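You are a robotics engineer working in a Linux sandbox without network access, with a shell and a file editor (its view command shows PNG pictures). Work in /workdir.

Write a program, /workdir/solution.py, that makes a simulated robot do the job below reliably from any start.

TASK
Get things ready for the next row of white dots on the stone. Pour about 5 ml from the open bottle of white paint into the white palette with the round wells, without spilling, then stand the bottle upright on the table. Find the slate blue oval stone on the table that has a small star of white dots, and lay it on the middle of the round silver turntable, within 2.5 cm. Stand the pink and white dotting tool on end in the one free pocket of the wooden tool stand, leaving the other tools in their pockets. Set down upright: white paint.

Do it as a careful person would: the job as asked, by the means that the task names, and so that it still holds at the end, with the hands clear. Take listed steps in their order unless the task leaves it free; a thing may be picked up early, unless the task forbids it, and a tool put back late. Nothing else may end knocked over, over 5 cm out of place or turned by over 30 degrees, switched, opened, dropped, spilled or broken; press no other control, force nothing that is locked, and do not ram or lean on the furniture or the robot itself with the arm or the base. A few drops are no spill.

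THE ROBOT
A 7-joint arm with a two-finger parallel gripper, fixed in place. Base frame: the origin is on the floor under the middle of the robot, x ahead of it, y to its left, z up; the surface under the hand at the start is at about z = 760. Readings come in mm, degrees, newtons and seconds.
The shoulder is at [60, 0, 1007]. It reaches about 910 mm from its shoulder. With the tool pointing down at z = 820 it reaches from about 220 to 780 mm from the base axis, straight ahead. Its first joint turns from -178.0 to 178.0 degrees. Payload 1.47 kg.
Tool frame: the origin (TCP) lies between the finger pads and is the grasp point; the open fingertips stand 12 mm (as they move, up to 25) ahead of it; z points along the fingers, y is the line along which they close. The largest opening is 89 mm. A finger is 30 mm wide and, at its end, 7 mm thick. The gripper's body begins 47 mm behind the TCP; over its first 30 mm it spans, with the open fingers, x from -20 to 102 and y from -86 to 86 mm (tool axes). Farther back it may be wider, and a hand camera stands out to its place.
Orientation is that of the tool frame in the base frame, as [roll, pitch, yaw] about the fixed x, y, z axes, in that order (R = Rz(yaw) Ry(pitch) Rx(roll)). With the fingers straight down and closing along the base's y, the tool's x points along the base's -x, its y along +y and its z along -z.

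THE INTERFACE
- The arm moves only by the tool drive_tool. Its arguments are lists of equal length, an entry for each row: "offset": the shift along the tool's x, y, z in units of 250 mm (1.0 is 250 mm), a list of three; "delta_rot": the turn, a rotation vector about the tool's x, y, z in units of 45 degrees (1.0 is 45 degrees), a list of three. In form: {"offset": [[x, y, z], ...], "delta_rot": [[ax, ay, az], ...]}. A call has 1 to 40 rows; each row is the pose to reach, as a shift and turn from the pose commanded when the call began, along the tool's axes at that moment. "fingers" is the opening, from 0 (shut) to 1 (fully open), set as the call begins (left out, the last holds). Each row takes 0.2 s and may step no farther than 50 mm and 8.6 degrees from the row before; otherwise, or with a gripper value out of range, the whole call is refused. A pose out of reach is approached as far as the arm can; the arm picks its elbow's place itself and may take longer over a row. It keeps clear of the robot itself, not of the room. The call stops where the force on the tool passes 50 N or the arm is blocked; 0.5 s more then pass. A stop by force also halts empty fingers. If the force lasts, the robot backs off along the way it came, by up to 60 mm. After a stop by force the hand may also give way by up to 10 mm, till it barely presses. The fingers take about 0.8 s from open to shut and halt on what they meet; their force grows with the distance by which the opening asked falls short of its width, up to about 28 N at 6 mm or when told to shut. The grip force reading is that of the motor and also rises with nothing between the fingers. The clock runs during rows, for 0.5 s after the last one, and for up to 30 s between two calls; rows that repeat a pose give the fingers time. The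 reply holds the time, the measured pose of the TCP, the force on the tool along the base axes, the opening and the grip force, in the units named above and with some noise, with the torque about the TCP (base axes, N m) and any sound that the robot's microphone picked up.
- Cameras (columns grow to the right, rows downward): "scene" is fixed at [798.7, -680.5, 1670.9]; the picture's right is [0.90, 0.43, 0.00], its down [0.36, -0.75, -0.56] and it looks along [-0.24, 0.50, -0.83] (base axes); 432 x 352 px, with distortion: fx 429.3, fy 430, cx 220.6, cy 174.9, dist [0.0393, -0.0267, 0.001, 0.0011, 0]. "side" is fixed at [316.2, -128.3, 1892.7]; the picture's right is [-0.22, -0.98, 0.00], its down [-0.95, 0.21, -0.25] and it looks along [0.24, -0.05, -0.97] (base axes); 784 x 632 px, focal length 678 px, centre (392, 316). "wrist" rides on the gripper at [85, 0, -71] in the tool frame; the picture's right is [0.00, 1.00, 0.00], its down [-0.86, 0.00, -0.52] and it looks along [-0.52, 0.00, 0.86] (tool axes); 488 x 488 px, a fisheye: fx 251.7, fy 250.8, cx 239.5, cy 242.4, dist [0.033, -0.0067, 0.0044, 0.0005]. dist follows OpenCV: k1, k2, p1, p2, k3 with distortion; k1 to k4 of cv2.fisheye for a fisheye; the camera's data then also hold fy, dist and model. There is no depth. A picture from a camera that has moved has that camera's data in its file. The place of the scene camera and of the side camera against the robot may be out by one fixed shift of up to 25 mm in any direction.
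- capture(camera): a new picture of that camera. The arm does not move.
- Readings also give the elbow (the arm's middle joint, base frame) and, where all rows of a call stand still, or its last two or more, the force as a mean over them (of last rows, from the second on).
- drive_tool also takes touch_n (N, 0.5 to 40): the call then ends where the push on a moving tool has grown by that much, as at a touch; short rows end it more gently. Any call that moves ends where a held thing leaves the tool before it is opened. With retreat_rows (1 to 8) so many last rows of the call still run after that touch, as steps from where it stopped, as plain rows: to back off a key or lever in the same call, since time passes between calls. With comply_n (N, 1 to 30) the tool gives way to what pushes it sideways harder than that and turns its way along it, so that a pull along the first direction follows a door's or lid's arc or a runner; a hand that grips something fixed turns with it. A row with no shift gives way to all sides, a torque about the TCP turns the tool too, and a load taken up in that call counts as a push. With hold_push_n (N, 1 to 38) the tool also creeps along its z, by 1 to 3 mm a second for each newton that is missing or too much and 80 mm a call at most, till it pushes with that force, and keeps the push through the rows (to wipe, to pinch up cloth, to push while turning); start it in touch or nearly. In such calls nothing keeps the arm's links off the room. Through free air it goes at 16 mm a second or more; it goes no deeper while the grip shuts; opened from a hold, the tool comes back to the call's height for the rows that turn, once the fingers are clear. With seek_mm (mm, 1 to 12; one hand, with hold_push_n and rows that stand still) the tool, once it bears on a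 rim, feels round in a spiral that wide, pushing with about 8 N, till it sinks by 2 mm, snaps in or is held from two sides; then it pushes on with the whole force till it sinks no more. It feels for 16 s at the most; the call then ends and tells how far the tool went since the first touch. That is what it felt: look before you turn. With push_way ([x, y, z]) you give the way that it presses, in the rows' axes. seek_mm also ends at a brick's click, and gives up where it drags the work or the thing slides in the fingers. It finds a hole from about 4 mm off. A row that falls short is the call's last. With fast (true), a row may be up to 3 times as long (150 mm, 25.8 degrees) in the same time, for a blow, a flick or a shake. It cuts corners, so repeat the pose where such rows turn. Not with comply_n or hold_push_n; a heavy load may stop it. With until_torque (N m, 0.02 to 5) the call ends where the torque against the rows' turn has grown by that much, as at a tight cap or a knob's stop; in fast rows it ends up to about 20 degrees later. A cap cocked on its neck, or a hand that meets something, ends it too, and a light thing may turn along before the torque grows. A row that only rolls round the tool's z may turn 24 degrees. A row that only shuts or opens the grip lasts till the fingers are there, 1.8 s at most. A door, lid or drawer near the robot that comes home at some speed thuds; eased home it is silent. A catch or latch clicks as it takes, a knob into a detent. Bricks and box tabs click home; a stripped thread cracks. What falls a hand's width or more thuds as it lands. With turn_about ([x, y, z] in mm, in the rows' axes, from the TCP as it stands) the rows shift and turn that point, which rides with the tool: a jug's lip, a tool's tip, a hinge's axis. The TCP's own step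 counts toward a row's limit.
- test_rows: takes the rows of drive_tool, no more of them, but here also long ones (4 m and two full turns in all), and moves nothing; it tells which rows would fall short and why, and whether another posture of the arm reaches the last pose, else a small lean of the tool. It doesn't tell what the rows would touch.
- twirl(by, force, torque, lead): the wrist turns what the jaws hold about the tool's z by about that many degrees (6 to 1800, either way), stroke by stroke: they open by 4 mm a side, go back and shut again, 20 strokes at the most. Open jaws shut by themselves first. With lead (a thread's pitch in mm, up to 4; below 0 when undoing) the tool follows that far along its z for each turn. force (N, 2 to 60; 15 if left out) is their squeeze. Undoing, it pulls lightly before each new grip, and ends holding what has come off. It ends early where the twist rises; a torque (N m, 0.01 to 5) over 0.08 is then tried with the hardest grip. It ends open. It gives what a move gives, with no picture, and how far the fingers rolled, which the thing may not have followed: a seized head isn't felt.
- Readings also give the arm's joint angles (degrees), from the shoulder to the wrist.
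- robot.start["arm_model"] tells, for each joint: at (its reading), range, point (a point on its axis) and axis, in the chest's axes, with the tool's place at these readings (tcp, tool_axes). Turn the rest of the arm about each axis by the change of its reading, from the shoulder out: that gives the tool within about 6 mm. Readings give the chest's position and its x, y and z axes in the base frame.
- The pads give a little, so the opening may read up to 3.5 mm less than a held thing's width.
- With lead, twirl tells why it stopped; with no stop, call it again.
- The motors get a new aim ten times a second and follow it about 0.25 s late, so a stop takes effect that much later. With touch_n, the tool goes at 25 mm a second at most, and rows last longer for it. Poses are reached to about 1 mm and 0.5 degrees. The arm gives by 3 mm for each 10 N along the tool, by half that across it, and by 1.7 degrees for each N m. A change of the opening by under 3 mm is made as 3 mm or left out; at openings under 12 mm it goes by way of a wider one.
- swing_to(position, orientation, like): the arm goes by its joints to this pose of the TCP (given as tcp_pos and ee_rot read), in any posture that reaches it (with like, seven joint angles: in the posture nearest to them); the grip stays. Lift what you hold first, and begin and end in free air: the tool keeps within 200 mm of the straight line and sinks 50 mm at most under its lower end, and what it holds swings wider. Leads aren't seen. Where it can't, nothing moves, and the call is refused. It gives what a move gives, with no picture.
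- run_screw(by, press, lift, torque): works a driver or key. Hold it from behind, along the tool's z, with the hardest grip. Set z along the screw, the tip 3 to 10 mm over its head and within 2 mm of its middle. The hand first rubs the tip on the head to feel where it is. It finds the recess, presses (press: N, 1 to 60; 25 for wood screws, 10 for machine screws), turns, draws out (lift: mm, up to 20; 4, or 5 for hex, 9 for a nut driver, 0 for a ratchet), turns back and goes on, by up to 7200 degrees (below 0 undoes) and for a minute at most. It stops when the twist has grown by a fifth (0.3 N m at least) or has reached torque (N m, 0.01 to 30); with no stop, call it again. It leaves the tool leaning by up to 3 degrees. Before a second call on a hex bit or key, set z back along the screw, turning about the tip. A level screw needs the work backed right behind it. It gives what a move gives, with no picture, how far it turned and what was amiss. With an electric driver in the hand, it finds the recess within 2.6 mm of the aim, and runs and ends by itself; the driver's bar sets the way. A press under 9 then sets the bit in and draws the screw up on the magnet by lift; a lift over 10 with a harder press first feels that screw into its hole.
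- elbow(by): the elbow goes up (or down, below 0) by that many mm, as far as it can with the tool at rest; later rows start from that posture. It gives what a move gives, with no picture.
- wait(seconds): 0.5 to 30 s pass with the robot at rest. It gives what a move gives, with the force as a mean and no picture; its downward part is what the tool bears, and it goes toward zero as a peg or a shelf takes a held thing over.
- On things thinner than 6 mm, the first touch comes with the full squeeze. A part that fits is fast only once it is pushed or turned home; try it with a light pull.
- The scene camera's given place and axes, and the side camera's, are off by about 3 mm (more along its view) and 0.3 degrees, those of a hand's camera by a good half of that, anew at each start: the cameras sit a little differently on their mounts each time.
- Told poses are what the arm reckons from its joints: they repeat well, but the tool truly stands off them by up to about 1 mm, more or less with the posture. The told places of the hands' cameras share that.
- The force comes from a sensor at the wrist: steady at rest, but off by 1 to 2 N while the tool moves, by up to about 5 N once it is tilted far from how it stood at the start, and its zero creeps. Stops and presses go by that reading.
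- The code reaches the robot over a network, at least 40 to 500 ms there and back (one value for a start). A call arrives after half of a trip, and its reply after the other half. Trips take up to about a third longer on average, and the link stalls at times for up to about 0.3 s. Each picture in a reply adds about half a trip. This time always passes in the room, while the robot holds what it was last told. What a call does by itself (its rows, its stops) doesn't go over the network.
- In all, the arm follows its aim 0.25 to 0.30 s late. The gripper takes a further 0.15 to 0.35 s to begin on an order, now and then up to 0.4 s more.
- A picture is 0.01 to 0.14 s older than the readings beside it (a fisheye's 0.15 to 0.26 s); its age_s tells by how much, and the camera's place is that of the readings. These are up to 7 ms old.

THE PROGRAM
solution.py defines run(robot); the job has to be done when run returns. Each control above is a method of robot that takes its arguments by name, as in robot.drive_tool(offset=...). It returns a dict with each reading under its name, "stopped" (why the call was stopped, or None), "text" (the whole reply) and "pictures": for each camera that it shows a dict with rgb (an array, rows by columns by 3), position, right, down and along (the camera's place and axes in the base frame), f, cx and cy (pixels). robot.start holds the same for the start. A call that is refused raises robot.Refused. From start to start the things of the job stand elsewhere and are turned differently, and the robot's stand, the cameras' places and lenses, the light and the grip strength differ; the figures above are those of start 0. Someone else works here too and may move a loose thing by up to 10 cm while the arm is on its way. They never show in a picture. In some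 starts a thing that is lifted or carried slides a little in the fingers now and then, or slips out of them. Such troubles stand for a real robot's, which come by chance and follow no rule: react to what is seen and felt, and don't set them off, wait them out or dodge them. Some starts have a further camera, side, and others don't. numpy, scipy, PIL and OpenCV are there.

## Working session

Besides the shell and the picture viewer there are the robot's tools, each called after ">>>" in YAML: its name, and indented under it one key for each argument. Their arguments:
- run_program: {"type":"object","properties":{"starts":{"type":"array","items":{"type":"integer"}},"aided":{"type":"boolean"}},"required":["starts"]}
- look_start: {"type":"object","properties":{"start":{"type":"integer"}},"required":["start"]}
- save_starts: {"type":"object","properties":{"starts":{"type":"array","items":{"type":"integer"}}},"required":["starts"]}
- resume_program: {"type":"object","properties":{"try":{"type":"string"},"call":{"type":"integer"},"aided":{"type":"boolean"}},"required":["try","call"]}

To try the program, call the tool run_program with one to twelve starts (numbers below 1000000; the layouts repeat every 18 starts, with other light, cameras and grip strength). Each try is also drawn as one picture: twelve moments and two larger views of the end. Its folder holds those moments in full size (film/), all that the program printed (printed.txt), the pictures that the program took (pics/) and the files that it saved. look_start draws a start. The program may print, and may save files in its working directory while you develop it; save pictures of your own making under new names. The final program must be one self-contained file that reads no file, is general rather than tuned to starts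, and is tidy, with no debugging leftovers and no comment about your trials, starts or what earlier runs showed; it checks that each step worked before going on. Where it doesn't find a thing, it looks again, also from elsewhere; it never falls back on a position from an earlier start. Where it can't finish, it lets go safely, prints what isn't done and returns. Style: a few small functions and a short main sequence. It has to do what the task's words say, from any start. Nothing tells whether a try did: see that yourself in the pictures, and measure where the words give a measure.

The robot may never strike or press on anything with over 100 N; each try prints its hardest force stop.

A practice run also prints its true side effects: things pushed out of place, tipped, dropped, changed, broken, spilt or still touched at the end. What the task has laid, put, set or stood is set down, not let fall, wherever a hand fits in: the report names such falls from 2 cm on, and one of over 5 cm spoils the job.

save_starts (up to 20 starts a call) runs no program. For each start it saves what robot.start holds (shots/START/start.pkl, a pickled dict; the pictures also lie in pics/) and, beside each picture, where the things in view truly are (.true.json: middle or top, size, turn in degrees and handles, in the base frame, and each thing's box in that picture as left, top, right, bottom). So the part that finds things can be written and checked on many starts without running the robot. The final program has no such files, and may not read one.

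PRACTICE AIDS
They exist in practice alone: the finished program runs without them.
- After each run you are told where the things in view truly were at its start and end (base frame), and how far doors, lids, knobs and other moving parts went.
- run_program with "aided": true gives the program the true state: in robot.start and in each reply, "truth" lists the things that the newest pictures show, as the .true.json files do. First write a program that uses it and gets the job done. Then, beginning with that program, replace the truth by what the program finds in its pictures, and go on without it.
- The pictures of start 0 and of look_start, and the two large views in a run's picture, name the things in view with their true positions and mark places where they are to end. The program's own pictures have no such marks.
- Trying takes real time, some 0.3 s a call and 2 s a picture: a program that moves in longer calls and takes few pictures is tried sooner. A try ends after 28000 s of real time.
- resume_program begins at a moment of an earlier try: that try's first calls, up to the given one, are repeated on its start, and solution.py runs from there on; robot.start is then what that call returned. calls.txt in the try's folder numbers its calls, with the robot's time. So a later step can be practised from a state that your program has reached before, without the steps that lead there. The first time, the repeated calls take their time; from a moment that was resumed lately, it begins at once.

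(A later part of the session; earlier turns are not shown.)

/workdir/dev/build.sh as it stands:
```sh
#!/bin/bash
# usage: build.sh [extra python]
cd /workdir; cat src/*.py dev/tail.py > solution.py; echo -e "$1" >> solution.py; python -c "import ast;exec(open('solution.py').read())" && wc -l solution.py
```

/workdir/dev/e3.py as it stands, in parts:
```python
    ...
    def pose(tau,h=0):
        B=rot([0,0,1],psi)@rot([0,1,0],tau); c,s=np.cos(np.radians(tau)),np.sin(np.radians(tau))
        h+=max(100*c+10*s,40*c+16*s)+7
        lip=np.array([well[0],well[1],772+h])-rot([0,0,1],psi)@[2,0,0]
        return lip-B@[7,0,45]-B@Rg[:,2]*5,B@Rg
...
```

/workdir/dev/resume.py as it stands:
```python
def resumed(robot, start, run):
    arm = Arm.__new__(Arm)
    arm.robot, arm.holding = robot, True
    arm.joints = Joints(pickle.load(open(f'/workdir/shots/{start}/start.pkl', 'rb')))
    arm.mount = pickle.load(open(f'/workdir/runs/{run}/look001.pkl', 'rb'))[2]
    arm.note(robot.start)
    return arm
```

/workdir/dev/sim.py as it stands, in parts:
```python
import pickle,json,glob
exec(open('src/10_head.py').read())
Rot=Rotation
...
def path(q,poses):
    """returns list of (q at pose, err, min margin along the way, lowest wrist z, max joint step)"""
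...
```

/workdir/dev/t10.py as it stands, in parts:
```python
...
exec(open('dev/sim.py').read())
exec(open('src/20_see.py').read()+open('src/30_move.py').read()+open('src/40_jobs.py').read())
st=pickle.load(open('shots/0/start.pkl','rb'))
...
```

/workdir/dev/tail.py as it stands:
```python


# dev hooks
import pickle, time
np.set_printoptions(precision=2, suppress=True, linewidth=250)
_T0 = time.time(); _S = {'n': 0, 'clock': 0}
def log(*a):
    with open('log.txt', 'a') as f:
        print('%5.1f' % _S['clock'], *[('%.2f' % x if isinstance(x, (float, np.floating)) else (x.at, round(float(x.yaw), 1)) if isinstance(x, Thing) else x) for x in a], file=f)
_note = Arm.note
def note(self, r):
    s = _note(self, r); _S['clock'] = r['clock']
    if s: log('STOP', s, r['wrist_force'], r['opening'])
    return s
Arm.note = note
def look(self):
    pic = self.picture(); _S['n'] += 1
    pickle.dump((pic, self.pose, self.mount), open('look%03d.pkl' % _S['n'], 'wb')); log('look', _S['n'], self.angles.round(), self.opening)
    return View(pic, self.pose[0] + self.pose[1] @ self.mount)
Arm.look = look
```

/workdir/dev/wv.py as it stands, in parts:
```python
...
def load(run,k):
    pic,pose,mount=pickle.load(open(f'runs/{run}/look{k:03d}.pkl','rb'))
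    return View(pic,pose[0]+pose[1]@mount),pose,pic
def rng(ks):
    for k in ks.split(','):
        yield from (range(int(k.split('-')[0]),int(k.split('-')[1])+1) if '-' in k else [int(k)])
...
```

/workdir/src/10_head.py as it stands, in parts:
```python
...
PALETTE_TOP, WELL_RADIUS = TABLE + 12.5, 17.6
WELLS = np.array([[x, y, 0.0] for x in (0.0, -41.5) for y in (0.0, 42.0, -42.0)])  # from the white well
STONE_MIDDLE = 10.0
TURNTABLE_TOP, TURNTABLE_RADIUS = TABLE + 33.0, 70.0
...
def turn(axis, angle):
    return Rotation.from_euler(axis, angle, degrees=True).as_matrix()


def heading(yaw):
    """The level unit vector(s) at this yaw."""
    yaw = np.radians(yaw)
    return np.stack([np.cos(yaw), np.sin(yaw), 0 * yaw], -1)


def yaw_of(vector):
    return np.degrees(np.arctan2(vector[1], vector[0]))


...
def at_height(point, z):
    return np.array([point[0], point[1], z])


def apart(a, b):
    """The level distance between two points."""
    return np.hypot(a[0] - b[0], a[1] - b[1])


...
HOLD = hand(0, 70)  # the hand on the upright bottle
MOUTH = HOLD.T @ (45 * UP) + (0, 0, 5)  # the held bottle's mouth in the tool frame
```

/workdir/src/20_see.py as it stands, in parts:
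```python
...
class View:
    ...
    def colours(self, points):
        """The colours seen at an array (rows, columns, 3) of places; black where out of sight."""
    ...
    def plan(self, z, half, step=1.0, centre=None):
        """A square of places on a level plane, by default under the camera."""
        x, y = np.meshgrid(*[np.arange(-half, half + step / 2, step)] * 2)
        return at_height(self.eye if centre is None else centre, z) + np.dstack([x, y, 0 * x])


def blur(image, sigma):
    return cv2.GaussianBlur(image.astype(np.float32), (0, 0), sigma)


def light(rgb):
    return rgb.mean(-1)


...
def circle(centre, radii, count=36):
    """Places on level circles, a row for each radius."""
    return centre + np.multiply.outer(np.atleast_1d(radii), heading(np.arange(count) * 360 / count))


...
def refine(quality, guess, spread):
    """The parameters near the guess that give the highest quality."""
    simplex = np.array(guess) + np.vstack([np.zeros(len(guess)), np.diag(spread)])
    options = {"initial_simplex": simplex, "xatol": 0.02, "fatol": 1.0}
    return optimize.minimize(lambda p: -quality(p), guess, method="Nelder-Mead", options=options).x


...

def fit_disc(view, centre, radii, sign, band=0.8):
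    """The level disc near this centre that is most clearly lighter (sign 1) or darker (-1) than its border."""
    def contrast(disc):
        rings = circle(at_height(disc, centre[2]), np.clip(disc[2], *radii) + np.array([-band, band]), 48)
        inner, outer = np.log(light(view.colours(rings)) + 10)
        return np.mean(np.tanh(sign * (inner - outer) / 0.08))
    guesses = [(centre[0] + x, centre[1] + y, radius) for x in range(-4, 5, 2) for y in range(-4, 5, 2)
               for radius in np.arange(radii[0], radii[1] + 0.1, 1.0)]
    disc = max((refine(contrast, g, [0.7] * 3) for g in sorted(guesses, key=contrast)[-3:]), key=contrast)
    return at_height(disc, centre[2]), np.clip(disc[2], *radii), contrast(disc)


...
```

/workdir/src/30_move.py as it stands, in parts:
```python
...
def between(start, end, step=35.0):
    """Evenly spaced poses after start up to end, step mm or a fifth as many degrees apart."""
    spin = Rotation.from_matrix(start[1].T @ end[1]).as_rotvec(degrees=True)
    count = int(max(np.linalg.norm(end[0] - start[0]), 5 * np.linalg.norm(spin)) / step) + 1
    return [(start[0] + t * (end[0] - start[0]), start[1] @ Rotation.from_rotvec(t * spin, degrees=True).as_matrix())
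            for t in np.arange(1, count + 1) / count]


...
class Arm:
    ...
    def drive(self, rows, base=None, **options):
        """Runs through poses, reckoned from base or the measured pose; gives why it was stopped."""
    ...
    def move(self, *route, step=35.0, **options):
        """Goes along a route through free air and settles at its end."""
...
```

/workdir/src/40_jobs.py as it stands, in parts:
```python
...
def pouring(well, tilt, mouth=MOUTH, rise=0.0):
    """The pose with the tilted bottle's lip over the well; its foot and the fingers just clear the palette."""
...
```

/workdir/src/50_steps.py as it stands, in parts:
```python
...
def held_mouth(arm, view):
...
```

```bash
cd /workdir; python - <<'E'
p='src/20_see.py'; s=open(p).read()
a=s.index('def fit_disc(')
s=s[:a]+'''def fit_well(view, well):
    """The middle of the well's rim near this place, and how clearly the rim shows."""
    def contrast(xy):
        rings = circle(at_height(xy, PALETTE_TOP), WELL_RADIUS + np.array([-0.8, 0.8]), 72)
        inner, outer = np.log(light(view.colours(rings)) + 10)
        return np.mean(np.tanh((outer - inner) / 0.08))
    xy = refine(contrast, max(circle(well, [1.0, 3.0, 5.0], 12).reshape(-1, 3)[:, :2], key=contrast), [0.7, 0.7])
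    return at_height(xy, PALETTE_TOP), contrast(xy)


def ripples(view, well):
    """The fine pattern of light on the well's floor."""
    places = view.plan(PALETTE_TOP - 4, 14, 0.4, well)
    level = np.log(light(view.colours(places)) + 10)
    return (blur(level, 1.2) - blur(level, 4))[apart(places.T, well).T < 13]


def shore(view, well):
    """For each of the REACHES, how clearly light paint ends that far from the middle, on the well's far side."""
    far = yaw_of(well - view.eye)
    radii = np.minimum(REACHES + 1.9, 9.8 + 0.45 * REACHES)
    arcs = np.multiply.outer(np.add.outer([-0.9, -0.4, 0.4, 0.9], radii), heading(far + np.arange(-75, 76, 5)))
    places = arcs + (well + np.outer(REACHES - radii, heading(far)))[:, None]
    level = np.log(light(view.colours(places.reshape(4, -1, 3))) + 10).reshape(4, len(REACHES), -1)
    return ndimage.gaussian_filter1d(np.tanh((level[:2] - level[2:]).mean(0) / 0.08).mean(1), 3)


'''
open(p,'w').write(s)
p='src/10_head.py'; s=open(p).read()
s=s.replace("STONE_MIDDLE = 10.0","REACHES = np.arange(9, 23, 0.1)\nSTONE_MIDDLE = 10.0")
open(p,'w').write(s)
E
cat > dev/x4.py <<'E'
def dose(arm, well):
    tilt, onset, floor = 72.0, None, None
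    arm.move(pouring(well, 55, MOUTH, 40))
    mouth = held_mouth(arm, arm.look())
    aim = pouring(well, tilt, mouth)
    arm.move(aim, step=15)
    try:
        while tilt < 100:
            view = arm.look()
            now = np.degrees(np.arccos((arm.pose[1] @ HOLD[2])[2]))
            if onset is None: rim, clear = fit_well(view, well)
            before, floor = floor, ripples(view, well)
            stir = 0 if before is None else np.percentile(abs(floor - before), 97)
            if onset is None and stir > 0.085: onset = now
            s = shore(view, rim)
            log('T', tilt, now, 'rim', rim - well, clear, 'stir %.3f' % stir, 'edge', REACHES[s.argmax()], s.max(), 'min', REACHES[s.argmin()], s.min())
            if onset and (now > onset + 4.2 or REACHES[s.argmax()] > 18 and now > onset + 1.5): return
            tilt += 0.25 if onset else np.interp(tilt, [72, 80], [1.2, 0.45])
            base, aim = aim, pouring(well, tilt, mouth)
            arm.drive([aim] * 3, base)
    finally:
        arm.move(pouring(well, tilt - 10, mouth), pouring(well, 55, mouth, 50), step=25)
STEPS=[pour_paint]
E
dev/build.sh "$(cat dev/x4.py)"
```

```text
828 solution.py
```

>>> run_program:
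  starts: [1,2,3,4,6,7]
  aided: true

```text
start 1: the program ran to its end; ended at 151 s after 123 calls; force stops 0; side effects: none; picture: runs/019_start1/film.png
truly, at the start (base frame, mm): white paint bottle middle [426.0, 222.0, 810.0], turned 106.0 degrees; paint palette middle [799.0, 203.0, 767.0], turned -121.0 degrees; craft table top [670.0, 100.0, 760.0], turned -90.0 degrees; slate blue oval stone middle [568.0, 198.0, 770.0], turned -87.0 degrees; turntable top top [630.0, -170.0, 793.0], turned -90.0 degrees; pink and white dotting tool middle [753.0, 44.0, 766.0], turned 4.0 degrees; free tool stand pocket top [912.0, -8.0, 768.0], turned -90.0 degrees; turntable plate middle [630.0, -170.0, 788.0], turned to -0.0 degrees (shut 0.0, open 360.0); painting turntable middle [630.0, -170.0, 770.0], turned -90.0 degrees; black round stone middle [600.0, -330.0, 770.0], turned -82.0 degrees; teal oval stone middle [595.0, -430.0, 769.0], turned -10.0 degrees; cotton swab middle [691.0, -85.0, 762.0], turned -100.0 degrees; varnish brush middle [675.0, -400.0, 765.0], turned 91.0 degrees; cotton swab middle [713.0, -85.0, 762.0], turned -93.0 degrees; cotton swab middle [735.0, -85.0, 762.0], turned -86.0 degrees; rinsing water cup middle [800.0, -135.0, 798.0], turned -90.0 degrees
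truly, at the end (base frame, mm): white paint bottle middle [426.0, 222.0, 810.0], turned 106.0 degrees; paint palette middle [799.0, 203.0, 767.0], turned -121.0 degrees; craft table top [670.0, 100.0, 760.0], turned -90.0 degrees; slate blue oval stone middle [568.0, 198.0, 770.0], turned -87.0 degrees; turntable top top [630.0, -170.0, 793.0], turned -90.0 degrees; pink and white dotting tool middle [753.0, 44.0, 766.0], turned 4.0 degrees; free tool stand pocket top [912.0, -8.0, 768.0], turned -90.0 degrees; paper towel middle [688.0, 112.0, 760.0], its own corners [[557.0, 260.0, 760.0], [539.0, -19.0, 760.0], [819.0, -37.0, 760.0], [837.0, 243.0, 760.0]], 100% lying open; turntable plate middle [630.0, -170.0, 788.0], turned to -0.0 degrees (shut 0.0, open 360.0); paint bottle cap middle [460.0, 350.0, 767.0], turned -90.0 degrees; cotton swab middle [691.0, -85.0, 762.0], turned -100.0 degrees; painting turntable middle [630.0, -170.0, 770.0], turned -90.0 degrees
truly, parts that move: turntable plate turns from 0 (shut) to 360 (open) degrees: -0 at the start, -0 to -0 on the way, -0 at the end

start 2: the program ran to its end; ended at 154 s after 123 calls; force stops 0; side effects: none; picture: runs/019_start2/film.png
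truly, at the start (base frame, mm): white paint bottle middle [261.0, 107.0, 810.0], turned 114.0 degrees; paint palette middle [711.0, 56.0, 767.0], turned -167.0 degrees; craft table top [620.0, -50.0, 760.0], turned -90.0 degrees; slate blue oval stone middle [511.0, -38.0, 770.0], turned -87.0 degrees; turntable top top [580.0, -320.0, 793.0], turned -90.0 degrees; pink and white dotting tool middle [703.0, -106.0, 766.0], turned 4.0 degrees; free tool stand pocket top [862.0, -158.0, 768.0], turned -90.0 degrees; turntable plate middle [580.0, -320.0, 788.0], turned to -0.0 degrees (shut 0.0, open 360.0); painting turntable middle [580.0, -320.0, 770.0], turned -90.0 degrees; black round stone middle [550.0, -480.0, 770.0], turned -82.0 degrees
truly, at the end (base frame, mm): white paint bottle middle [262.0, 107.0, 810.0], turned 114.0 degrees; paint palette middle [712.0, 56.0, 767.0], turned -167.0 degrees; craft table top [620.0, -50.0, 760.0], turned -90.0 degrees; slate blue oval stone middle [511.0, -38.0, 770.0], turned -87.0 degrees; turntable top top [580.0, -320.0, 793.0], turned -90.0 degrees; pink and white dotting tool middle [703.0, -106.0, 766.0], turned 4.0 degrees; free tool stand pocket top [862.0, -158.0, 768.0], turned -90.0 degrees; paint bottle cap middle [410.0, 200.0, 767.0], turned -90.0 degrees; blue paint pot middle [610.0, 200.0, 774.0], turned -90.0 degrees; paper towel middle [638.0, -38.0, 760.0], its own corners [[507.0, 111.0, 760.0], [489.0, -169.0, 760.0], [769.0, -187.0, 760.0], [787.0, 93.0, 760.0]], 100% lying open; small mixing cup middle [545.0, 295.0, 780.0], turned -90.0 degrees; work lamp head middle [860.0, -3.0, 1171.0], turned to -0.0 degrees (shut -40.0, open 40.0); paint bottle cap middle [750.0, 240.0, 856.0],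 turned -105.0 degrees; pink pot lid middle [650.0, 285.0, 784.0], turned -90.0 degrees; pink paint pot middle [650.0, 285.0, 773.0], turned -90.0 degrees
truly, parts that move: turntable plate turns from 0 (shut) to 360 (open) degrees: -0 at the start, -0 to -0 on the way, -0 at the end; work lamp head turns from -40 (shut) to 40 (open) degrees: -0 at the start, -0 to -0 on the way, -0 at the end

start 3: the program ran to its end; ended at 170 s after 130 calls; force stops 0; side effects: none; picture: runs/019_start3/film.png
truly, at the start (base frame, mm): white paint bottle middle [285.0, 415.0, 810.0], turned -149.0 degrees; paint palette middle [731.0, 325.0, 767.0], turned -131.0 degrees; craft table top [620.0, 200.0, 760.0], turned -90.0 degrees; slate blue oval stone middle [530.0, 88.0, 770.0], turned -87.0 degrees; turntable top top [580.0, -70.0, 793.0], turned -90.0 degrees; pink and white dotting tool middle [703.0, 144.0, 766.0], turned 4.0 degrees; free tool stand pocket top [862.0, 92.0, 768.0], turned -90.0 degrees; paint bottle cap middle [410.0, 450.0, 767.0], turned -90.0 degrees; paper towel middle [638.0, 212.0, 760.0], its own corners [[507.0, 360.0, 760.0], [490.0, 81.0, 760.0], [769.0, 63.0, 760.0], [787.0, 343.0, 760.0]], 100% lying open; blue paint pot middle [610.0, 450.0, 774.0], turned -90.0 degrees; small mixing cup middle [545.0, 545.0, 780.0], turned -90.0 degrees; pink pot lid middle [650.0, 535.0, 784.0], turned -90.0 degrees; pink paint pot middle [650.0, 535.0, 773.0], turned -90.0 degrees; paint bottle cap middle [750.0, 490.0, 856.0], turned -105.0 degrees; cotton swab middle [641.0, 15.0, 762.0], turned -100.0 degrees; cotton swab middle [663.0, 15.0, 762.0], turned -93.0 degrees
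truly, at the end (base frame, mm): white paint bottle middle [286.0, 415.0, 810.0], turned -156.0 degrees; paint palette middle [731.0, 325.0, 767.0], turned -131.0 degrees; craft table top [620.0, 200.0, 760.0], turned -90.0 degrees; slate blue oval stone middle [530.0, 88.0, 770.0], turned -87.0 degrees; turntable top top [580.0, -70.0, 793.0], turned -90.0 degrees; pink and white dotting tool middle [703.0, 144.0, 766.0], turned 4.0 degrees; free tool stand pocket top [862.0, 92.0, 768.0], turned -90.0 degrees; turntable plate middle [580.0, -70.0, 788.0], turned to -0.0 degrees (shut 0.0, open 360.0); painting turntable middle [580.0, -70.0, 770.0], turned -90.0 degrees; cotton swab middle [641.0, 15.0, 762.0], turned -100.0 degrees; cotton swab middle [663.0, 15.0, 762.0], turned -93.0 degrees; paper towel middle [638.0, 212.0, 760.0], its own corners [[507.0, 360.0, 760.0], [490.0, 81.0, 760.0], [769.0, 63.0, 760.0], [787.0, 343.0, 760.0]], 100% lying open; cotton swab middle [685.0, 15.0, 762.0], turned -86.0 degrees; rinsing water cup middle [750.0, -35.0, 798.0], turned -90.0 degrees; work lamp head middle [860.0, 247.0, 1171.0], turned to -0.0 degrees (shut -40.0, open 40.0)
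truly, parts that move: turntable plate turns from 0 (shut) to 360 (open) degrees: -0 at the start, -0 to -0 on the way, -0 at the end; work lamp head turns from -40 (shut) to 40 (open) degrees: -0 at the start, -0 to -0 on the way, -0 at the end

start 4: the program ran to its end; ended at 131 s after 135 calls; force stops 0; side effects: none; picture: runs/019_start4/film.png
truly, at the start (base frame, mm): white paint bottle middle [335.0, 228.0, 810.0], turned -78.0 degrees; paint palette middle [725.0, 61.0, 767.0], turned 84.0 degrees; craft table top [620.0, -50.0, 760.0], turned -90.0 degrees; slate blue oval stone middle [531.0, -38.0, 770.0], turned -87.0 degrees; turntable top top [580.0, -320.0, 793.0], turned -90.0 degrees; pink and white dotting tool middle [703.0, -106.0, 766.0], turned 4.0 degrees; free tool stand pocket top [862.0, -158.0, 768.0], turned -90.0 degrees; paint bottle cap middle [410.0, 200.0, 767.0], turned -90.0 degrees; small mixing cup middle [545.0, 295.0, 780.0], turned -90.0 degrees; bare oval cement stone middle [550.0, 410.0, 769.0], turned -102.0 degrees; blue paint pot middle [610.0, 200.0, 774.0], turned -90.0 degrees; pink pot lid middle [650.0, 285.0, 784.0], turned -90.0 degrees; wooden stirring stick middle [603.0, 370.0, 761.0], turned -94.0 degrees; pink paint pot middle [650.0, 285.0, 773.0], turned -90.0 degrees; teal pot lid middle [665.0, 360.0, 784.0], turned -90.0 degrees; left table drawer middle [419.0, 330.0, 659.0], slid to 0.0 (shut 0.0, open 320.0)
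truly, at the end (base frame, mm): white paint bottle middle [332.0, 234.0, 810.0], turned -80.0 degrees; paint palette middle [725.0, 61.0, 767.0], turned 84.0 degrees; craft table top [620.0, -50.0, 760.0], turned -90.0 degrees; slate blue oval stone middle [531.0, -38.0, 770.0], turned -87.0 degrees; turntable top top [580.0, -320.0, 793.0], turned -90.0 degrees; pink and white dotting tool middle [703.0, -106.0, 766.0], turned 4.0 degrees; free tool stand pocket top [862.0, -158.0, 768.0], turned -90.0 degrees; paint bottle cap middle [410.0, 200.0, 767.0], turned -90.0 degrees; blue paint pot middle [610.0, 200.0, 774.0], turned -90.0 degrees; paper towel middle [638.0, -38.0, 760.0], its own corners [[507.0, 110.0, 760.0], [489.0, -169.0, 760.0], [769.0, -187.0, 760.0], [787.0, 93.0, 760.0]], 100% lying open; small mixing cup middle [545.0, 295.0, 780.0], turned -90.0 degrees; work lamp head middle [860.0, -3.0, 1171.0], turned to -0.0 degrees (shut -40.0, open 40.0); paint bottle cap middle [750.0, 240.0, 856.0], turned -105.0 degrees; pink pot lid middle [650.0, 285.0, 784.0], turned -90.0 degrees; pink paint pot middle [650.0, 285.0, 773.0], turned -90.0 degrees
truly, parts that move: left table drawer slides from 0 (shut) to 320 (open) mm: 0 at the start, 0 to 0 on the way, 0 at the end; work lamp head turns from -40 (shut) to 40 (open) degrees: -0 at the start, -0 to -0 on the way, -0 at the end

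start 6: the program ran to its end; ended at 204 s after 142 calls; force stops 0; side effects: spilled 18 ml or g; something was spilt; picture: runs/019_start6/film.png
truly, at the start (base frame, mm): white paint bottle middle [238.0, 85.0, 810.0], turned 101.0 degrees; paint palette middle [752.0, 202.0, 767.0], turned -69.0 degrees; craft table top [620.0, 100.0, 760.0], turned -90.0 degrees; slate blue oval stone middle [517.0, 194.0, 770.0], turned -87.0 degrees; turntable top top [580.0, -170.0, 793.0], turned -90.0 degrees; pink and white dotting tool middle [703.0, 44.0, 766.0], turned 4.0 degrees; free tool stand pocket top [862.0, -8.0, 768.0], turned -90.0 degrees; turntable plate middle [580.0, -170.0, 788.0], turned to -0.0 degrees (shut 0.0, open 360.0); paper towel middle [638.0, 112.0, 760.0], its own corners [[507.0, 260.0, 760.0], [489.0, -19.0, 760.0], [769.0, -37.0, 760.0], [787.0, 243.0, 760.0]], 100% lying open; painting turntable middle [580.0, -170.0, 770.0], turned -90.0 degrees; cotton swab middle [641.0, -85.0, 762.0], turned -100.0 degrees; cotton swab middle [663.0, -85.0, 762.0], turned -93.0 degrees; paint bottle cap middle [410.0, 350.0, 767.0], turned -90.0 degrees; cotton swab middle [685.0, -85.0, 762.0], turned -86.0 degrees
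truly, at the end (base frame, mm): white paint bottle middle [238.0, 85.0, 810.0], turned 101.0 degrees; paint palette middle [752.0, 203.0, 767.0], turned -69.0 degrees; craft table top [620.0, 100.0, 760.0], turned -90.0 degrees; slate blue oval stone middle [517.0, 194.0, 770.0], turned -87.0 degrees; turntable top top [580.0, -170.0, 793.0], turned -90.0 degrees; pink and white dotting tool middle [703.0, 44.0, 766.0], turned 4.0 degrees; free tool stand pocket top [862.0, -8.0, 768.0], turned -90.0 degrees; paper towel middle [638.0, 112.0, 760.0], its own corners [[507.0, 260.0, 760.0], [489.0, -19.0, 760.0], [769.0, -37.0, 760.0], [787.0, 243.0, 760.0]], 100% lying open; turntable plate middle [580.0, -170.0, 788.0], turned to -0.0 degrees (shut 0.0, open 360.0); cotton swab middle [641.0, -85.0, 762.0], turned -100.0 degrees; work lamp head middle [860.0, 147.0, 1171.0], turned to -0.0 degrees (shut -40.0, open 40.0); cotton swab middle [663.0, -85.0, 762.0], turned -93.0 degrees; painting turntable middle [580.0, -170.0, 770.0], turned -90.0 degrees; paint bottle cap middle [410.0, 350.0, 767.0], turned -90.0 degrees; cotton swab middle [685.0, -85.0, 762.0], turned -86.0 degrees
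truly, parts that move: turntable plate turns from 0 (shut) to 360 (open) degrees: -0 at the start, -0 to -0 on the way, -0 at the end; work lamp head turns from -40 (shut) to 40 (open) degrees: -0 at the start, -0 to -0 on the way, -0 at the end

start 7: the program ran to its end; ended at 167 s after 117 calls; force stops 0; side effects: none; picture: runs/019_start7/film.png
truly, at the start (base frame, mm): white paint bottle middle [434.0, 166.0, 810.0], turned 71.0 degrees; paint palette middle [618.0, 272.0, 767.0], turned 49.0 degrees; craft table top [620.0, 150.0, 760.0], turned -90.0 degrees; slate blue oval stone middle [766.0, 263.0, 770.0], turned -87.0 degrees; turntable top top [580.0, -120.0, 793.0], turned -90.0 degrees; pink and white dotting tool middle [703.0, 94.0, 766.0], turned 4.0 degrees; free tool stand pocket top [862.0, 42.0, 768.0], turned -90.0 degrees; turntable plate middle [580.0, -120.0, 788.0], turned to -0.0 degrees (shut 0.0, open 360.0); cotton swab middle [641.0, -35.0, 762.0], turned -100.0 degrees; cotton swab middle [663.0, -35.0, 762.0], turned -93.0 degrees; black round stone middle [550.0, -280.0, 770.0], turned -82.0 degrees; cotton swab middle [685.0, -35.0, 762.0], turned -86.0 degrees; rinsing water cup middle [750.0, -85.0, 798.0], turned -90.0 degrees; paper towel middle [638.0, 162.0, 760.0], its own corners [[507.0, 310.0, 760.0], [489.0, 31.0, 760.0], [769.0, 13.0, 760.0], [787.0, 293.0, 760.0]], 100% lying open; varnish brush middle [625.0, -350.0, 765.0], turned 91.0 degrees; teal oval stone middle [545.0, -380.0, 769.0], turned -10.0 degrees
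truly, at the end (base frame, mm): white paint bottle middle [434.0, 165.0, 810.0], turned 78.0 degrees; paint palette middle [618.0, 272.0, 767.0], turned 49.0 degrees; craft table top [620.0, 150.0, 760.0], turned -90.0 degrees; slate blue oval stone middle [766.0, 263.0, 770.0], turned -87.0 degrees; turntable top top [580.0, -120.0, 793.0], turned -90.0 degrees; pink and white dotting tool middle [703.0, 94.0, 766.0], turned 4.0 degrees; free tool stand pocket top [862.0, 42.0, 768.0], turned -90.0 degrees; turntable plate middle [580.0, -120.0, 788.0], turned to -0.0 degrees (shut 0.0, open 360.0); paper towel middle [638.0, 162.0, 760.0], its own corners [[507.0, 310.0, 760.0], [489.0, 31.0, 760.0], [769.0, 13.0, 760.0], [787.0, 293.0, 760.0]], 100% lying open; cotton swab middle [641.0, -35.0, 762.0], turned -100.0 degrees; cotton swab middle [663.0, -35.0, 762.0], turned -93.0 degrees; cotton swab middle [685.0, -35.0, 762.0], turned -86.0 degrees; work lamp head middle [860.0, 197.0, 1171.0], turned to -0.0 degrees (shut -40.0, open 40.0)
truly, parts that move: turntable plate turns from 0 (shut) to 360 (open) degrees: -0 at the start, -0 to -0 on the way, -0 at the end; work lamp head turns from -40 (shut) to 40 (open) degrees: -0 at the start, -0 to -0 on the way, -0 at the end
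```

```bash
cd /workdir; for s in 1 2 3 4 6 7; do echo "== $s"; grep -v -e look -e ' T ' runs/019_start$s/log.txt | cut -c1-75 | tr '\n' ';'; echo; python - <<E
import re
L=[l for l in open('runs/019_start$s/log.txt')]
out=[];k=0
for l in L:
    if 'look' in l: k=int(l.split()[2])
    if ' T ' in l:
        t=l.replace('[',' ').replace(']',' ').split(); out.append(f"{k}:{t[3][:-1]} ({t[5]},{t[6]}) s{t[10][1:]} e{t[12][:-1]}/{t[13][1:]}")
print(' | '.join(out[-16:]) if $s!=6 else ' | '.join(out[::2]))
E
done
```

```text
== 1
 26.1 palette (array([788.76, 185.51, 772.5 ]), 239.1); 41.4 bottle (array([426.21, 221.88, 860.  ]), 0.0); 51.7 mouth [ 0.97  0.08 -1.49] 0.99; 55.7 palette (array([787.22, 185.07, 772.5 ]), 239.0); 58.4 mouth [ 1.3  0.7 -2. ] 0.94;141.3 STOP stopped in row 11: the force on the tool changed by as much as w;141.3 set down [-0.03 -0.18  0.19];
38:87.0 (1.64,0.29) s.143 e19.1/.31 | 39:87.0 (1.64,0.29) s.159 e19.2/.31 | 40:87.5 (1.64,0.29) s.099 e9.0/.34 | 41:87.4 (1.64,0.29) s.121 e19.4/.29 | 42:87.9 (1.64,0.29) s.109 e9.0/.62 | 43:87.9 (1.64,0.29) s.239 e19.6/.32 | 44:88.6 (1.64,0.29) s.197 e9.0/.95 | 45:88.6 (1.64,0.29) s.062 e9.3/.95 | 46:89.0 (1.64,0.29) s.097 e9.9/.93 | 47:89.0 (1.64,0.29) s.147 e11.2/.90 | 48:89.4 (1.64,0.29) s.072 e12.3/.89 | 49:89.4 (1.64,0.29) s.054 e12.6/.84 | 50:90.0 (1.64,0.29) s.082 e13.1/.40 | 51:90.0 (1.64,0.29) s.009 e15.8/.71 | 52:90.5 (1.64,0.29) s.006 e16.8/.63 | 53:90.5 (1.64,0.29) s.005 e19.1/.72
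== 2
 10.7 palette (array([691.24,  50.67, 772.5 ]), 193.0); 22.6 bottle (array([260.47, 106.59, 860.  ]), 0.0); 33.0 mouth [ 0.84 -0.34 -0.81] 0.98; 37.6 palette (array([690.75,  50.18, 772.5 ]), 192.7); 40.5 mouth [ 1.9   0.42 -2.05] 0.82;144.4 STOP stopped in row 10: the force on the tool changed by as much as w;144.4 set down [ 0.92  0.35 -0.01];
38:88.4 (0.73,0.74) s.174 e9.0/.96 | 39:88.4 (0.73,0.74) s.097 e9.0/.95 | 40:88.9 (0.73,0.74) s.073 e10.0/.98 | 41:88.9 (0.73,0.74) s.121 e11.4/.97 | 42:89.4 (0.73,0.74) s.072 e12.1/.98 | 43:89.4 (0.73,0.74) s.035 e12.5/.97 | 44:89.8 (0.73,0.74) s.047 e12.9/.89 | 45:89.8 (0.73,0.74) s.062 e15.5/.65 | 46:90.3 (0.73,0.74) s.011 e15.7/.78 | 47:90.9 (0.73,0.74) s.012 e15.7/.76 | 48:90.9 (0.73,0.74) s.035 e15.5/.85 | 49:91.4 (0.73,0.74) s.026 e16.0/.72 | 50:91.4 (0.73,0.74) s.011 e15.9/.71 | 51:91.9 (0.73,0.74) s.029 e16.5/.72 | 52:91.9 (0.73,0.74) s.021 e16.5/.66 | 53:92.3 (0.73,0.74) s.034 e21.4/.87
== 3
 11.9 palette (array([716.78, 307.67, 772.5 ]), 229.6); 22.7 bottle (array([285.41, 414.4 , 860.  ]), 0.0); 33.6 mouth [ 1.88 -0.2  -2.74] 0.92; 38.5 palette (array([716.21, 307.83, 772.5 ]), 229.6); 41.4 mouth [ 0.85  0.33 -1.8 ] 0.87;159.6 STOP stopped in row 11: the force on the tool changed by as much as w;159.6 set down [ 0.43  0.6  -0.51];
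42:90.8 (1.66,2.32) s.015 e19.8/.22 | 43:91.1 (1.63,2.28) s.027 e22.9/.24 | 44:91.4 (0.76,1.71) s.014 e19.2/.26 | 45:92.2 (1.79,2.35) s.145 e20.0/.23 | 46:92.2 (1.79,2.35) s.205 e9.0/.43 | 47:92.5 (1.79,2.35) s.183 e10.0/.74 | 48:92.5 (1.79,2.35) s.115 e10.5/.80 | 49:93.3 (1.79,2.35) s.068 e10.8/.68 | 50:93.3 (1.79,2.35) s.031 e13.1/.66 | 51:93.7 (1.79,2.35) s.084 e14.3/.52 | 52:93.7 (1.79,2.35) s.026 e13.3/.40 | 53:94.4 (1.79,2.35) s.047 e13.2/.52 | 54:94.4 (1.79,2.35) s.005 e13.2/.51 | 55:94.4 (1.79,2.35) s.005 e13.2/.52 | 56:94.8 (1.79,2.35) s.006 e13.2/.51 | 57:94.8 (1.79,2.35) s.016 e22.9/.51
== 4
  9.7 palette (array([727.61,  82.75, 772.5 ]), 84.5); 21.4 bottle (array([334.65, 227.7 , 860.  ]), 0.0); 30.2 mouth [ 0.49 -0.38 -1.57] 0.99; 34.3 palette (array([726.02,  82.24, 772.5 ]), 84.5); 36.5 mouth [-0.31  0.37 -5.32] 0.84;121.6 STOP stopped in row 8: the force on the tool changed by as much as wa;121.6 set down [0.06 0.16 3.19];
44:91.9 (1.96,-0.77) s.117 e19.0/.25 | 45:91.9 (1.96,-0.77) s.129 e19.0/.26 | 46:92.4 (1.96,-0.77) s.188 e18.8/.26 | 47:92.6 (1.96,-0.77) s.133 e18.9/.27 | 48:93.0 (1.96,-0.77) s.223 e19.1/.26 | 49:93.0 (1.96,-0.77) s.098 e9.0/.70 | 50:93.7 (1.96,-0.77) s.091 e9.6/.85 | 51:93.7 (1.96,-0.77) s.129 e10.4/.93 | 52:93.7 (1.96,-0.77) s.069 e11.4/.88 | 53:94.3 (1.96,-0.77) s.046 e11.7/.91 | 54:94.3 (1.96,-0.77) s.102 e12.7/.94 | 55:94.3 (1.96,-0.77) s.072 e13.8/.83 | 56:94.8 (1.96,-0.77) s.064 e14.2/.72 | 57:95.1 (1.96,-0.77) s.035 e14.8/.60 | 58:95.4 (1.96,-0.77) s.039 e14.5/.69 | 59:95.4 (1.96,-0.77) s.038 e20.3/.69
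== 6
 12.4 palette (array([760.71, 183.68, 772.5 ]), 290.9); 26.4 bottle (array([237.56,  84.94, 860.  ]), 0.0); 37.7 mouth [ 0.61 -0.18 -0.85] 0.99; 43.0 palette (array([760.01, 183.28, 772.5 ]), 291.4); 46.4 mouth [ 0.55  0.37 -1.58] 0.94;194.0 STOP stopped in row 10: the force on the tool changed by as much as w;194.0 set down [ 0.28 -0.42  0.79];
8:71.8 (-0.,0.38) s.000 e9.0/.80 | 10:73.9 (0.06,0.44) s.013 e9.0/.80 | 12:76.0 (-0.15,0.56) s.027 e9.0/.75 | 14:77.5 (0.38,0.67) s.018 e9.0/.79 | 16:78.9 (0.06,0.48) s.015 e9.0/.71 | 18:79.8 (-0.02,0.68) s.023 e9.0/.69 | 20:80.8 (-0.19,0.84) s.012 e9.0/.70 | 22:81.7 (0.41,0.54) s.010 e9.0/.62 | 24:82.8 (0.17,0.9) s.026 e9.0/.54 | 26:83.8 (0.57,0.83) s.016 e9.0/.39 | 28:84.6 (-0.01,0.71) s.068 e9.0/.86 | 30:85.1 (-0.03,1.) s.060 e11.6/.94 | 32:86.1 (0.43,0.77) s.021 e13.1/.94 | 34:87.1 (-0.06,0.8) s.009 e15.6/.98 | 36:88.1 (-3.04,4.19) s.008 e22.9/.59 | 38:89.1 (-5.11,-0.1) s.007 e13.7/.17 | 40:89.5 (-2.78,4.54) s.008 e22.9/.18 | 42:90.8 (-1.48,2.41) s.009 e22.9/.43 | 44:91.7 (-1.35,2.59) s.007 e22.9/.33 | 46:92.7 (-5.85,0.95) s.009 e11.5/.22 | 48:93.2 (-4.95,0.8) s.007 e9.9/.19 | 50:94.2 (-4.38,-0.13) s.009 e9.0/.19 | 52:95.3 (-0.04,0.12) s.021 e15.7/.94 | 54:96.2 (-4.91,3.04) s.012 e14.7/.19 | 56:97.2 (0.05,0.86) s.054 e16.2/.85 | 58:97.7 (-0.11,0.92) s.009 e16.2/.84 | 60:98.9 (-5.27,0.55) s.070 e9.0/.17 | 62:100.0 (-5.7,2.6) s.010 e9.0/.16
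== 7
 12.1 palette (array([631.58, 288.33, 772.5 ]), 48.6); 24.8 bottle (array([433.77, 165.57, 860.  ]), 0.0); 36.0 mouth [ 1.52  0.   -0.81] 1.00; 39.8 palette (array([631.06, 287.5 , 772.5 ]), 48.6); 43.1 mouth [ 2.05  0.64 -2.27] 0.64;155.7 STOP stopped in row 10: the force on the tool changed by as much as w;155.7 set down [-0.11 -0.13  0.39];
35:87.9 (2.15,0.74) s.195 e10.5/.31 | 36:87.8 (2.15,0.74) s.211 e9.0/.54 | 37:88.3 (2.15,0.74) s.162 e9.0/.82 | 38:88.3 (2.15,0.74) s.114 e9.0/.93 | 39:88.8 (2.15,0.74) s.088 e9.0/.90 | 40:88.8 (2.15,0.74) s.124 e9.8/.86 | 41:89.3 (2.15,0.74) s.117 e10.6/.80 | 42:89.3 (2.15,0.74) s.130 e11.6/.84 | 43:89.8 (2.15,0.74) s.123 e12.5/.91 | 44:89.8 (2.15,0.74) s.076 e13.8/.82 | 45:90.3 (2.15,0.74) s.091 e13.6/.94 | 46:90.3 (2.15,0.74) s.096 e13.9/.89 | 47:90.8 (2.15,0.74) s.048 e14.5/.94 | 48:90.8 (2.15,0.74) s.072 e14.6/.72 | 49:91.3 (2.15,0.74) s.013 e14.6/.74 | 50:91.3 (2.15,0.74) s.024 e20.3/.78
```

```bash
cd /workdir; cat > dev/wv2.py <<'E'
# wv2.py cols RUN:x,y:looks : rectified wells only, turned so that the far side is up
import sys; sys.path.insert(0,'dev')
from wv import *
n=int(sys.argv[1]); ims=[]
for a in sys.argv[2:]:
    run,xy,ks=a.split(':'); c=np.array([*map(float,xy.split(',')),PALETTE_TOP])
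    for k in rng(ks):
        v,pose,pic=load(run,k); far=yaw_of(c-v.eye)
        x,y=np.meshgrid(*[np.arange(-24,24,0.32)]*2)
        im=v.colours(c+np.dstack([-y,-x,0*x])@turn('z',far).T)
        lo,hi=np.percentile(im,[0.5,90]); im=Image.fromarray(np.clip((im-lo*.8)/(hi*1.15-lo*.8)*255,0,255).astype('u1'))
        ImageDraw.Draw(im).text((2,138),f'{run[9:]}:{k} {np.degrees(np.arccos((pose[1]@HOLD[2])[2])):.1f}',fill=(255,255,0)); ims.append(im)
w,h=ims[0].size; M=Image.new('RGB',(w*min(n,len(ims)),h*((len(ims)+n-1)//n)))
for k,i in enumerate(ims): M.paste(i,(w*(k%n),h*(k//n)))
M.save('v/m.png')
E
python dev/wv2.py 12 019_start1:788.4,185.4:34,36,37,40,44,47-53 019_start2:691.3,50.8:30,32,34,38,42,44-47,49,52,53 019_start3:717,309:30,44-46,48-53,55,57 019_start4:727.5,81.8:40,42,44,48,50,52,54-59 019_start6:760.2,184:26-37 019_start7:632.8,288.2:30,32,34,38,42,44-50
```

```text
(no output)
```

View /workdir/v/m.png

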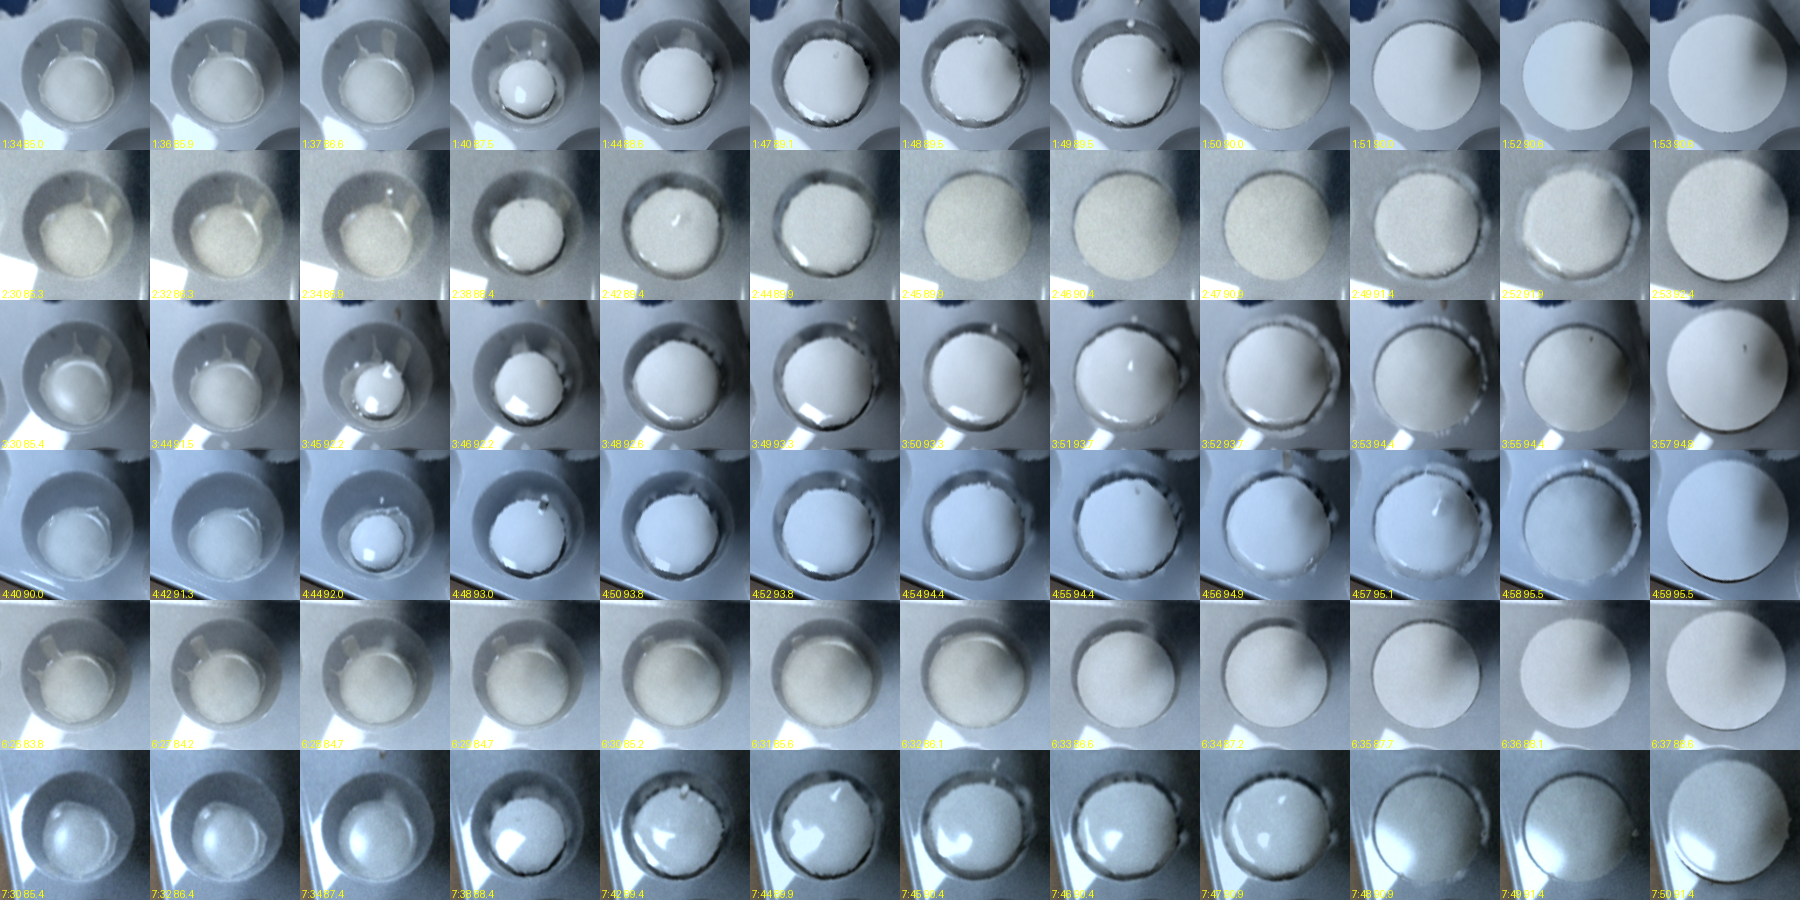

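```bash
cd /workdir; for s in 2 3 6 7; do echo -n "$s: "; grep capture runs/019_start$s/calls.txt | awk '{k=NR-1; if (k==9||k>=34) printf "%d:%s ", k, $1}'; echo; done; cat > dev/x2.py <<'E'
SPOTS = {2: ((691, 50), (640, -60)), 3: ((716, 308), (640, 190)), 6: ((760, 183), (640, 90)), 7: ((631, 287), (640, 120)), 1: ((787, 185), (690, 60)), 4: ((726, 82), (640, -80))}
def run(robot):
    tcp = np.array(robot.start['tcp_pos'])
    s = min(SPOTS, key=lambda s: np.linalg.norm(pouring(at_height(SPOTS[s][0], 772.5), 85)[0] - tcp))
    arm = resumed(robot, s, f'019_start{s}')
    well, spot = (at_height(p, 772.5) for p in SPOTS[s])
    tilt = np.degrees(np.arccos((arm.pose[1] @ HOLD[2])[2]))
    arm.drive(between(arm.pose, pouring(well, tilt - 10), 25) + between(pouring(well, tilt - 10), pouring(well, 55, MOUTH, 70), 25))
    arm.drive(between(arm.pose, pouring(spot, 55, rise=90)))
    arm.drive(between(arm.pose, pouring(spot, 125, rise=90), 15))
    arm.note(robot.wait(seconds=20))
    print(s, round(tilt, 1), round(np.degrees(np.arccos((arm.pose[1] @ HOLD[2])[2]))))
E
dev/build.sh "$(cat dev/resume.py dev/x2.py)"
```

```text
2: 9:25 34:75 35:77 36:79 37:81 38:83 39:85 40:87 41:89 42:91 43:93 44:95 45:97 46:99 47:101 48:103 49:105 50:107 51:109 52:111 53:113 54:115 55:121 
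3: 9:24 34:74 35:76 36:78 37:80 38:82 39:84 40:86 41:88 42:90 43:92 44:94 45:96 46:98 47:100 48:102 49:104 50:106 51:108 52:110 53:112 54:114 55:116 56:118 57:120 58:122 59:128 
6: 9:25 34:75 35:77 36:79 37:81 38:83 39:85 40:87 41:89 42:91 43:93 44:95 45:97 46:99 47:101 48:103 49:105 50:107 51:109 52:111 53:113 54:115 55:117 56:119 57:121 58:123 59:125 60:127 61:129 62:131 63:134 64:140 
7: 9:25 34:75 35:77 36:79 37:81 38:83 39:85 40:87 41:89 42:91 43:93 44:95 45:97 46:99 47:101 48:103 49:105 50:107 51:109 52:115 
824 solution.py
```

>>> resume_program:
  try: "019_start3"
  call: 24
  aided: true

```text
start 3: the program ran to its end; ended at 78 s after 4 calls; force stops 0; side effects: paint white tipped; spilled 23 ml or g; paint white is still touched; something was spilt; picture: runs/020_start3/film.png
truly, at the start (base frame, mm): white paint bottle middle [285.0, 415.0, 810.0], turned -149.0 degrees; paint palette middle [731.0, 325.0, 767.0], turned -131.0 degrees; craft table top [620.0, 200.0, 760.0], turned -90.0 degrees; slate blue oval stone middle [530.0, 88.0, 770.0], turned -87.0 degrees; turntable top top [580.0, -70.0, 793.0], turned -90.0 degrees; pink and white dotting tool middle [703.0, 144.0, 766.0], turned 4.0 degrees; free tool stand pocket top [862.0, 92.0, 768.0], turned -90.0 degrees; paint bottle cap middle [410.0, 450.0, 767.0], turned -90.0 degrees; paper towel middle [638.0, 212.0, 760.0], its own corners [[507.0, 360.0, 760.0], [490.0, 81.0, 760.0], [769.0, 63.0, 760.0], [787.0, 343.0, 760.0]], 100% lying open; blue paint pot middle [610.0, 450.0, 774.0], turned -90.0 degrees; small mixing cup middle [545.0, 545.0, 780.0], turned -90.0 degrees; pink pot lid middle [650.0, 535.0, 784.0], turned -90.0 degrees; pink paint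 pot middle [650.0, 535.0, 773.0], turned -90.0 degrees; paint bottle cap middle [750.0, 490.0, 856.0], turned -105.0 degrees; cotton swab middle [641.0, 15.0, 762.0], turned -100.0 degrees; cotton swab middle [663.0, 15.0, 762.0], turned -93.0 degrees
truly, at the end (base frame, mm): white paint bottle middle [645.0, 152.0, 904.0], turned -149.0 degrees; paint palette middle [731.0, 325.0, 767.0], turned -131.0 degrees; craft table top [620.0, 200.0, 760.0], turned -90.0 degrees; slate blue oval stone middle [530.0, 88.0, 770.0], turned -87.0 degrees; turntable top top [580.0, -70.0, 793.0], turned -90.0 degrees; pink and white dotting tool middle [703.0, 144.0, 766.0], turned 4.0 degrees; free tool stand pocket top [862.0, 92.0, 768.0], turned -90.0 degrees; paper towel middle [638.0, 212.0, 760.0], its own corners [[507.0, 360.0, 760.0], [490.0, 81.0, 760.0], [769.0, 63.0, 760.0], [787.0, 343.0, 760.0]], 100% lying open; cotton swab middle [641.0, 15.0, 762.0], turned -100.0 degrees; cotton swab middle [663.0, 15.0, 762.0], turned -93.0 degrees; cotton swab middle [685.0, 15.0, 762.0], turned -86.0 degrees; purple and white dotting tool middle [864.0, 158.0, 836.0], turned -43.0 degrees; yellow and white dotting tool middle [864.0, 192.0, 836.0], turned -43.0 degrees; green and white dotting tool middle [864.0, 124.0, 836.0], turned -43.0 degrees; teal and white dotting tool middle [864.0, 226.0, 836.0], turned -47.0 degrees; rinsing water cup middle [750.0, -35.0, 798.0], turned -90.0 degrees
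truly, parts that move: turntable plate turns from 0 (shut) to 360 (open) degrees: -0 at the start, -0 to -0 on the way, -0 at the end; work lamp head turns from -40 (shut) to 40 (open) degrees: -0 at the start, -0 to -0 on the way, -0 at the end
3 73.1 125
```

>>> resume_program:
  try: "019_start3"
  call: 108
  aided: true

```text
start 3: the program ran to its end; ended at 165 s after 4 calls; force stops 0; side effects: paint white tipped; spilled 17 ml or g; paint white is still touched; something was spilt; picture: runs/021_start3/film.png
truly, at the start (base frame, mm): white paint bottle middle [285.0, 415.0, 810.0], turned -149.0 degrees; paint palette middle [731.0, 325.0, 767.0], turned -131.0 degrees; craft table top [620.0, 200.0, 760.0], turned -90.0 degrees; slate blue oval stone middle [530.0, 88.0, 770.0], turned -87.0 degrees; turntable top top [580.0, -70.0, 793.0], turned -90.0 degrees; pink and white dotting tool middle [703.0, 144.0, 766.0], turned 4.0 degrees; free tool stand pocket top [862.0, 92.0, 768.0], turned -90.0 degrees; paint bottle cap middle [410.0, 450.0, 767.0], turned -90.0 degrees; paper towel middle [638.0, 212.0, 760.0], its own corners [[507.0, 360.0, 760.0], [490.0, 81.0, 760.0], [769.0, 63.0, 760.0], [787.0, 343.0, 760.0]], 100% lying open; blue paint pot middle [610.0, 450.0, 774.0], turned -90.0 degrees; small mixing cup middle [545.0, 545.0, 780.0], turned -90.0 degrees; pink pot lid middle [650.0, 535.0, 784.0], turned -90.0 degrees; pink paint pot middle [650.0, 535.0, 773.0], turned -90.0 degrees; paint bottle cap middle [750.0, 490.0, 856.0], turned -105.0 degrees; cotton swab middle [641.0, 15.0, 762.0], turned -100.0 degrees; cotton swab middle [663.0, 15.0, 762.0], turned -93.0 degrees
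truly, at the end (base frame, mm): white paint bottle middle [645.0, 152.0, 904.0], turned -149.0 degrees; paint palette middle [731.0, 325.0, 767.0], turned -131.0 degrees; craft table top [620.0, 200.0, 760.0], turned -90.0 degrees; slate blue oval stone middle [530.0, 88.0, 770.0], turned -87.0 degrees; turntable top top [580.0, -70.0, 793.0], turned -90.0 degrees; pink and white dotting tool middle [703.0, 144.0, 766.0], turned 4.0 degrees; free tool stand pocket top [862.0, 92.0, 768.0], turned -90.0 degrees; paper towel middle [638.0, 212.0, 760.0], its own corners [[507.0, 360.0, 760.0], [490.0, 81.0, 760.0], [769.0, 63.0, 760.0], [787.0, 343.0, 760.0]], 100% lying open; cotton swab middle [641.0, 15.0, 762.0], turned -100.0 degrees; cotton swab middle [663.0, 15.0, 762.0], turned -93.0 degrees; cotton swab middle [685.0, 15.0, 762.0], turned -86.0 degrees; purple and white dotting tool middle [864.0, 158.0, 836.0], turned -43.0 degrees; yellow and white dotting tool middle [864.0, 192.0, 836.0], turned -43.0 degrees; green and white dotting tool middle [864.0, 124.0, 836.0], turned -43.0 degrees; teal and white dotting tool middle [864.0, 226.0, 836.0], turned -47.0 degrees; rinsing water cup middle [750.0, -35.0, 798.0], turned -90.0 degrees
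3 93.7 125
```

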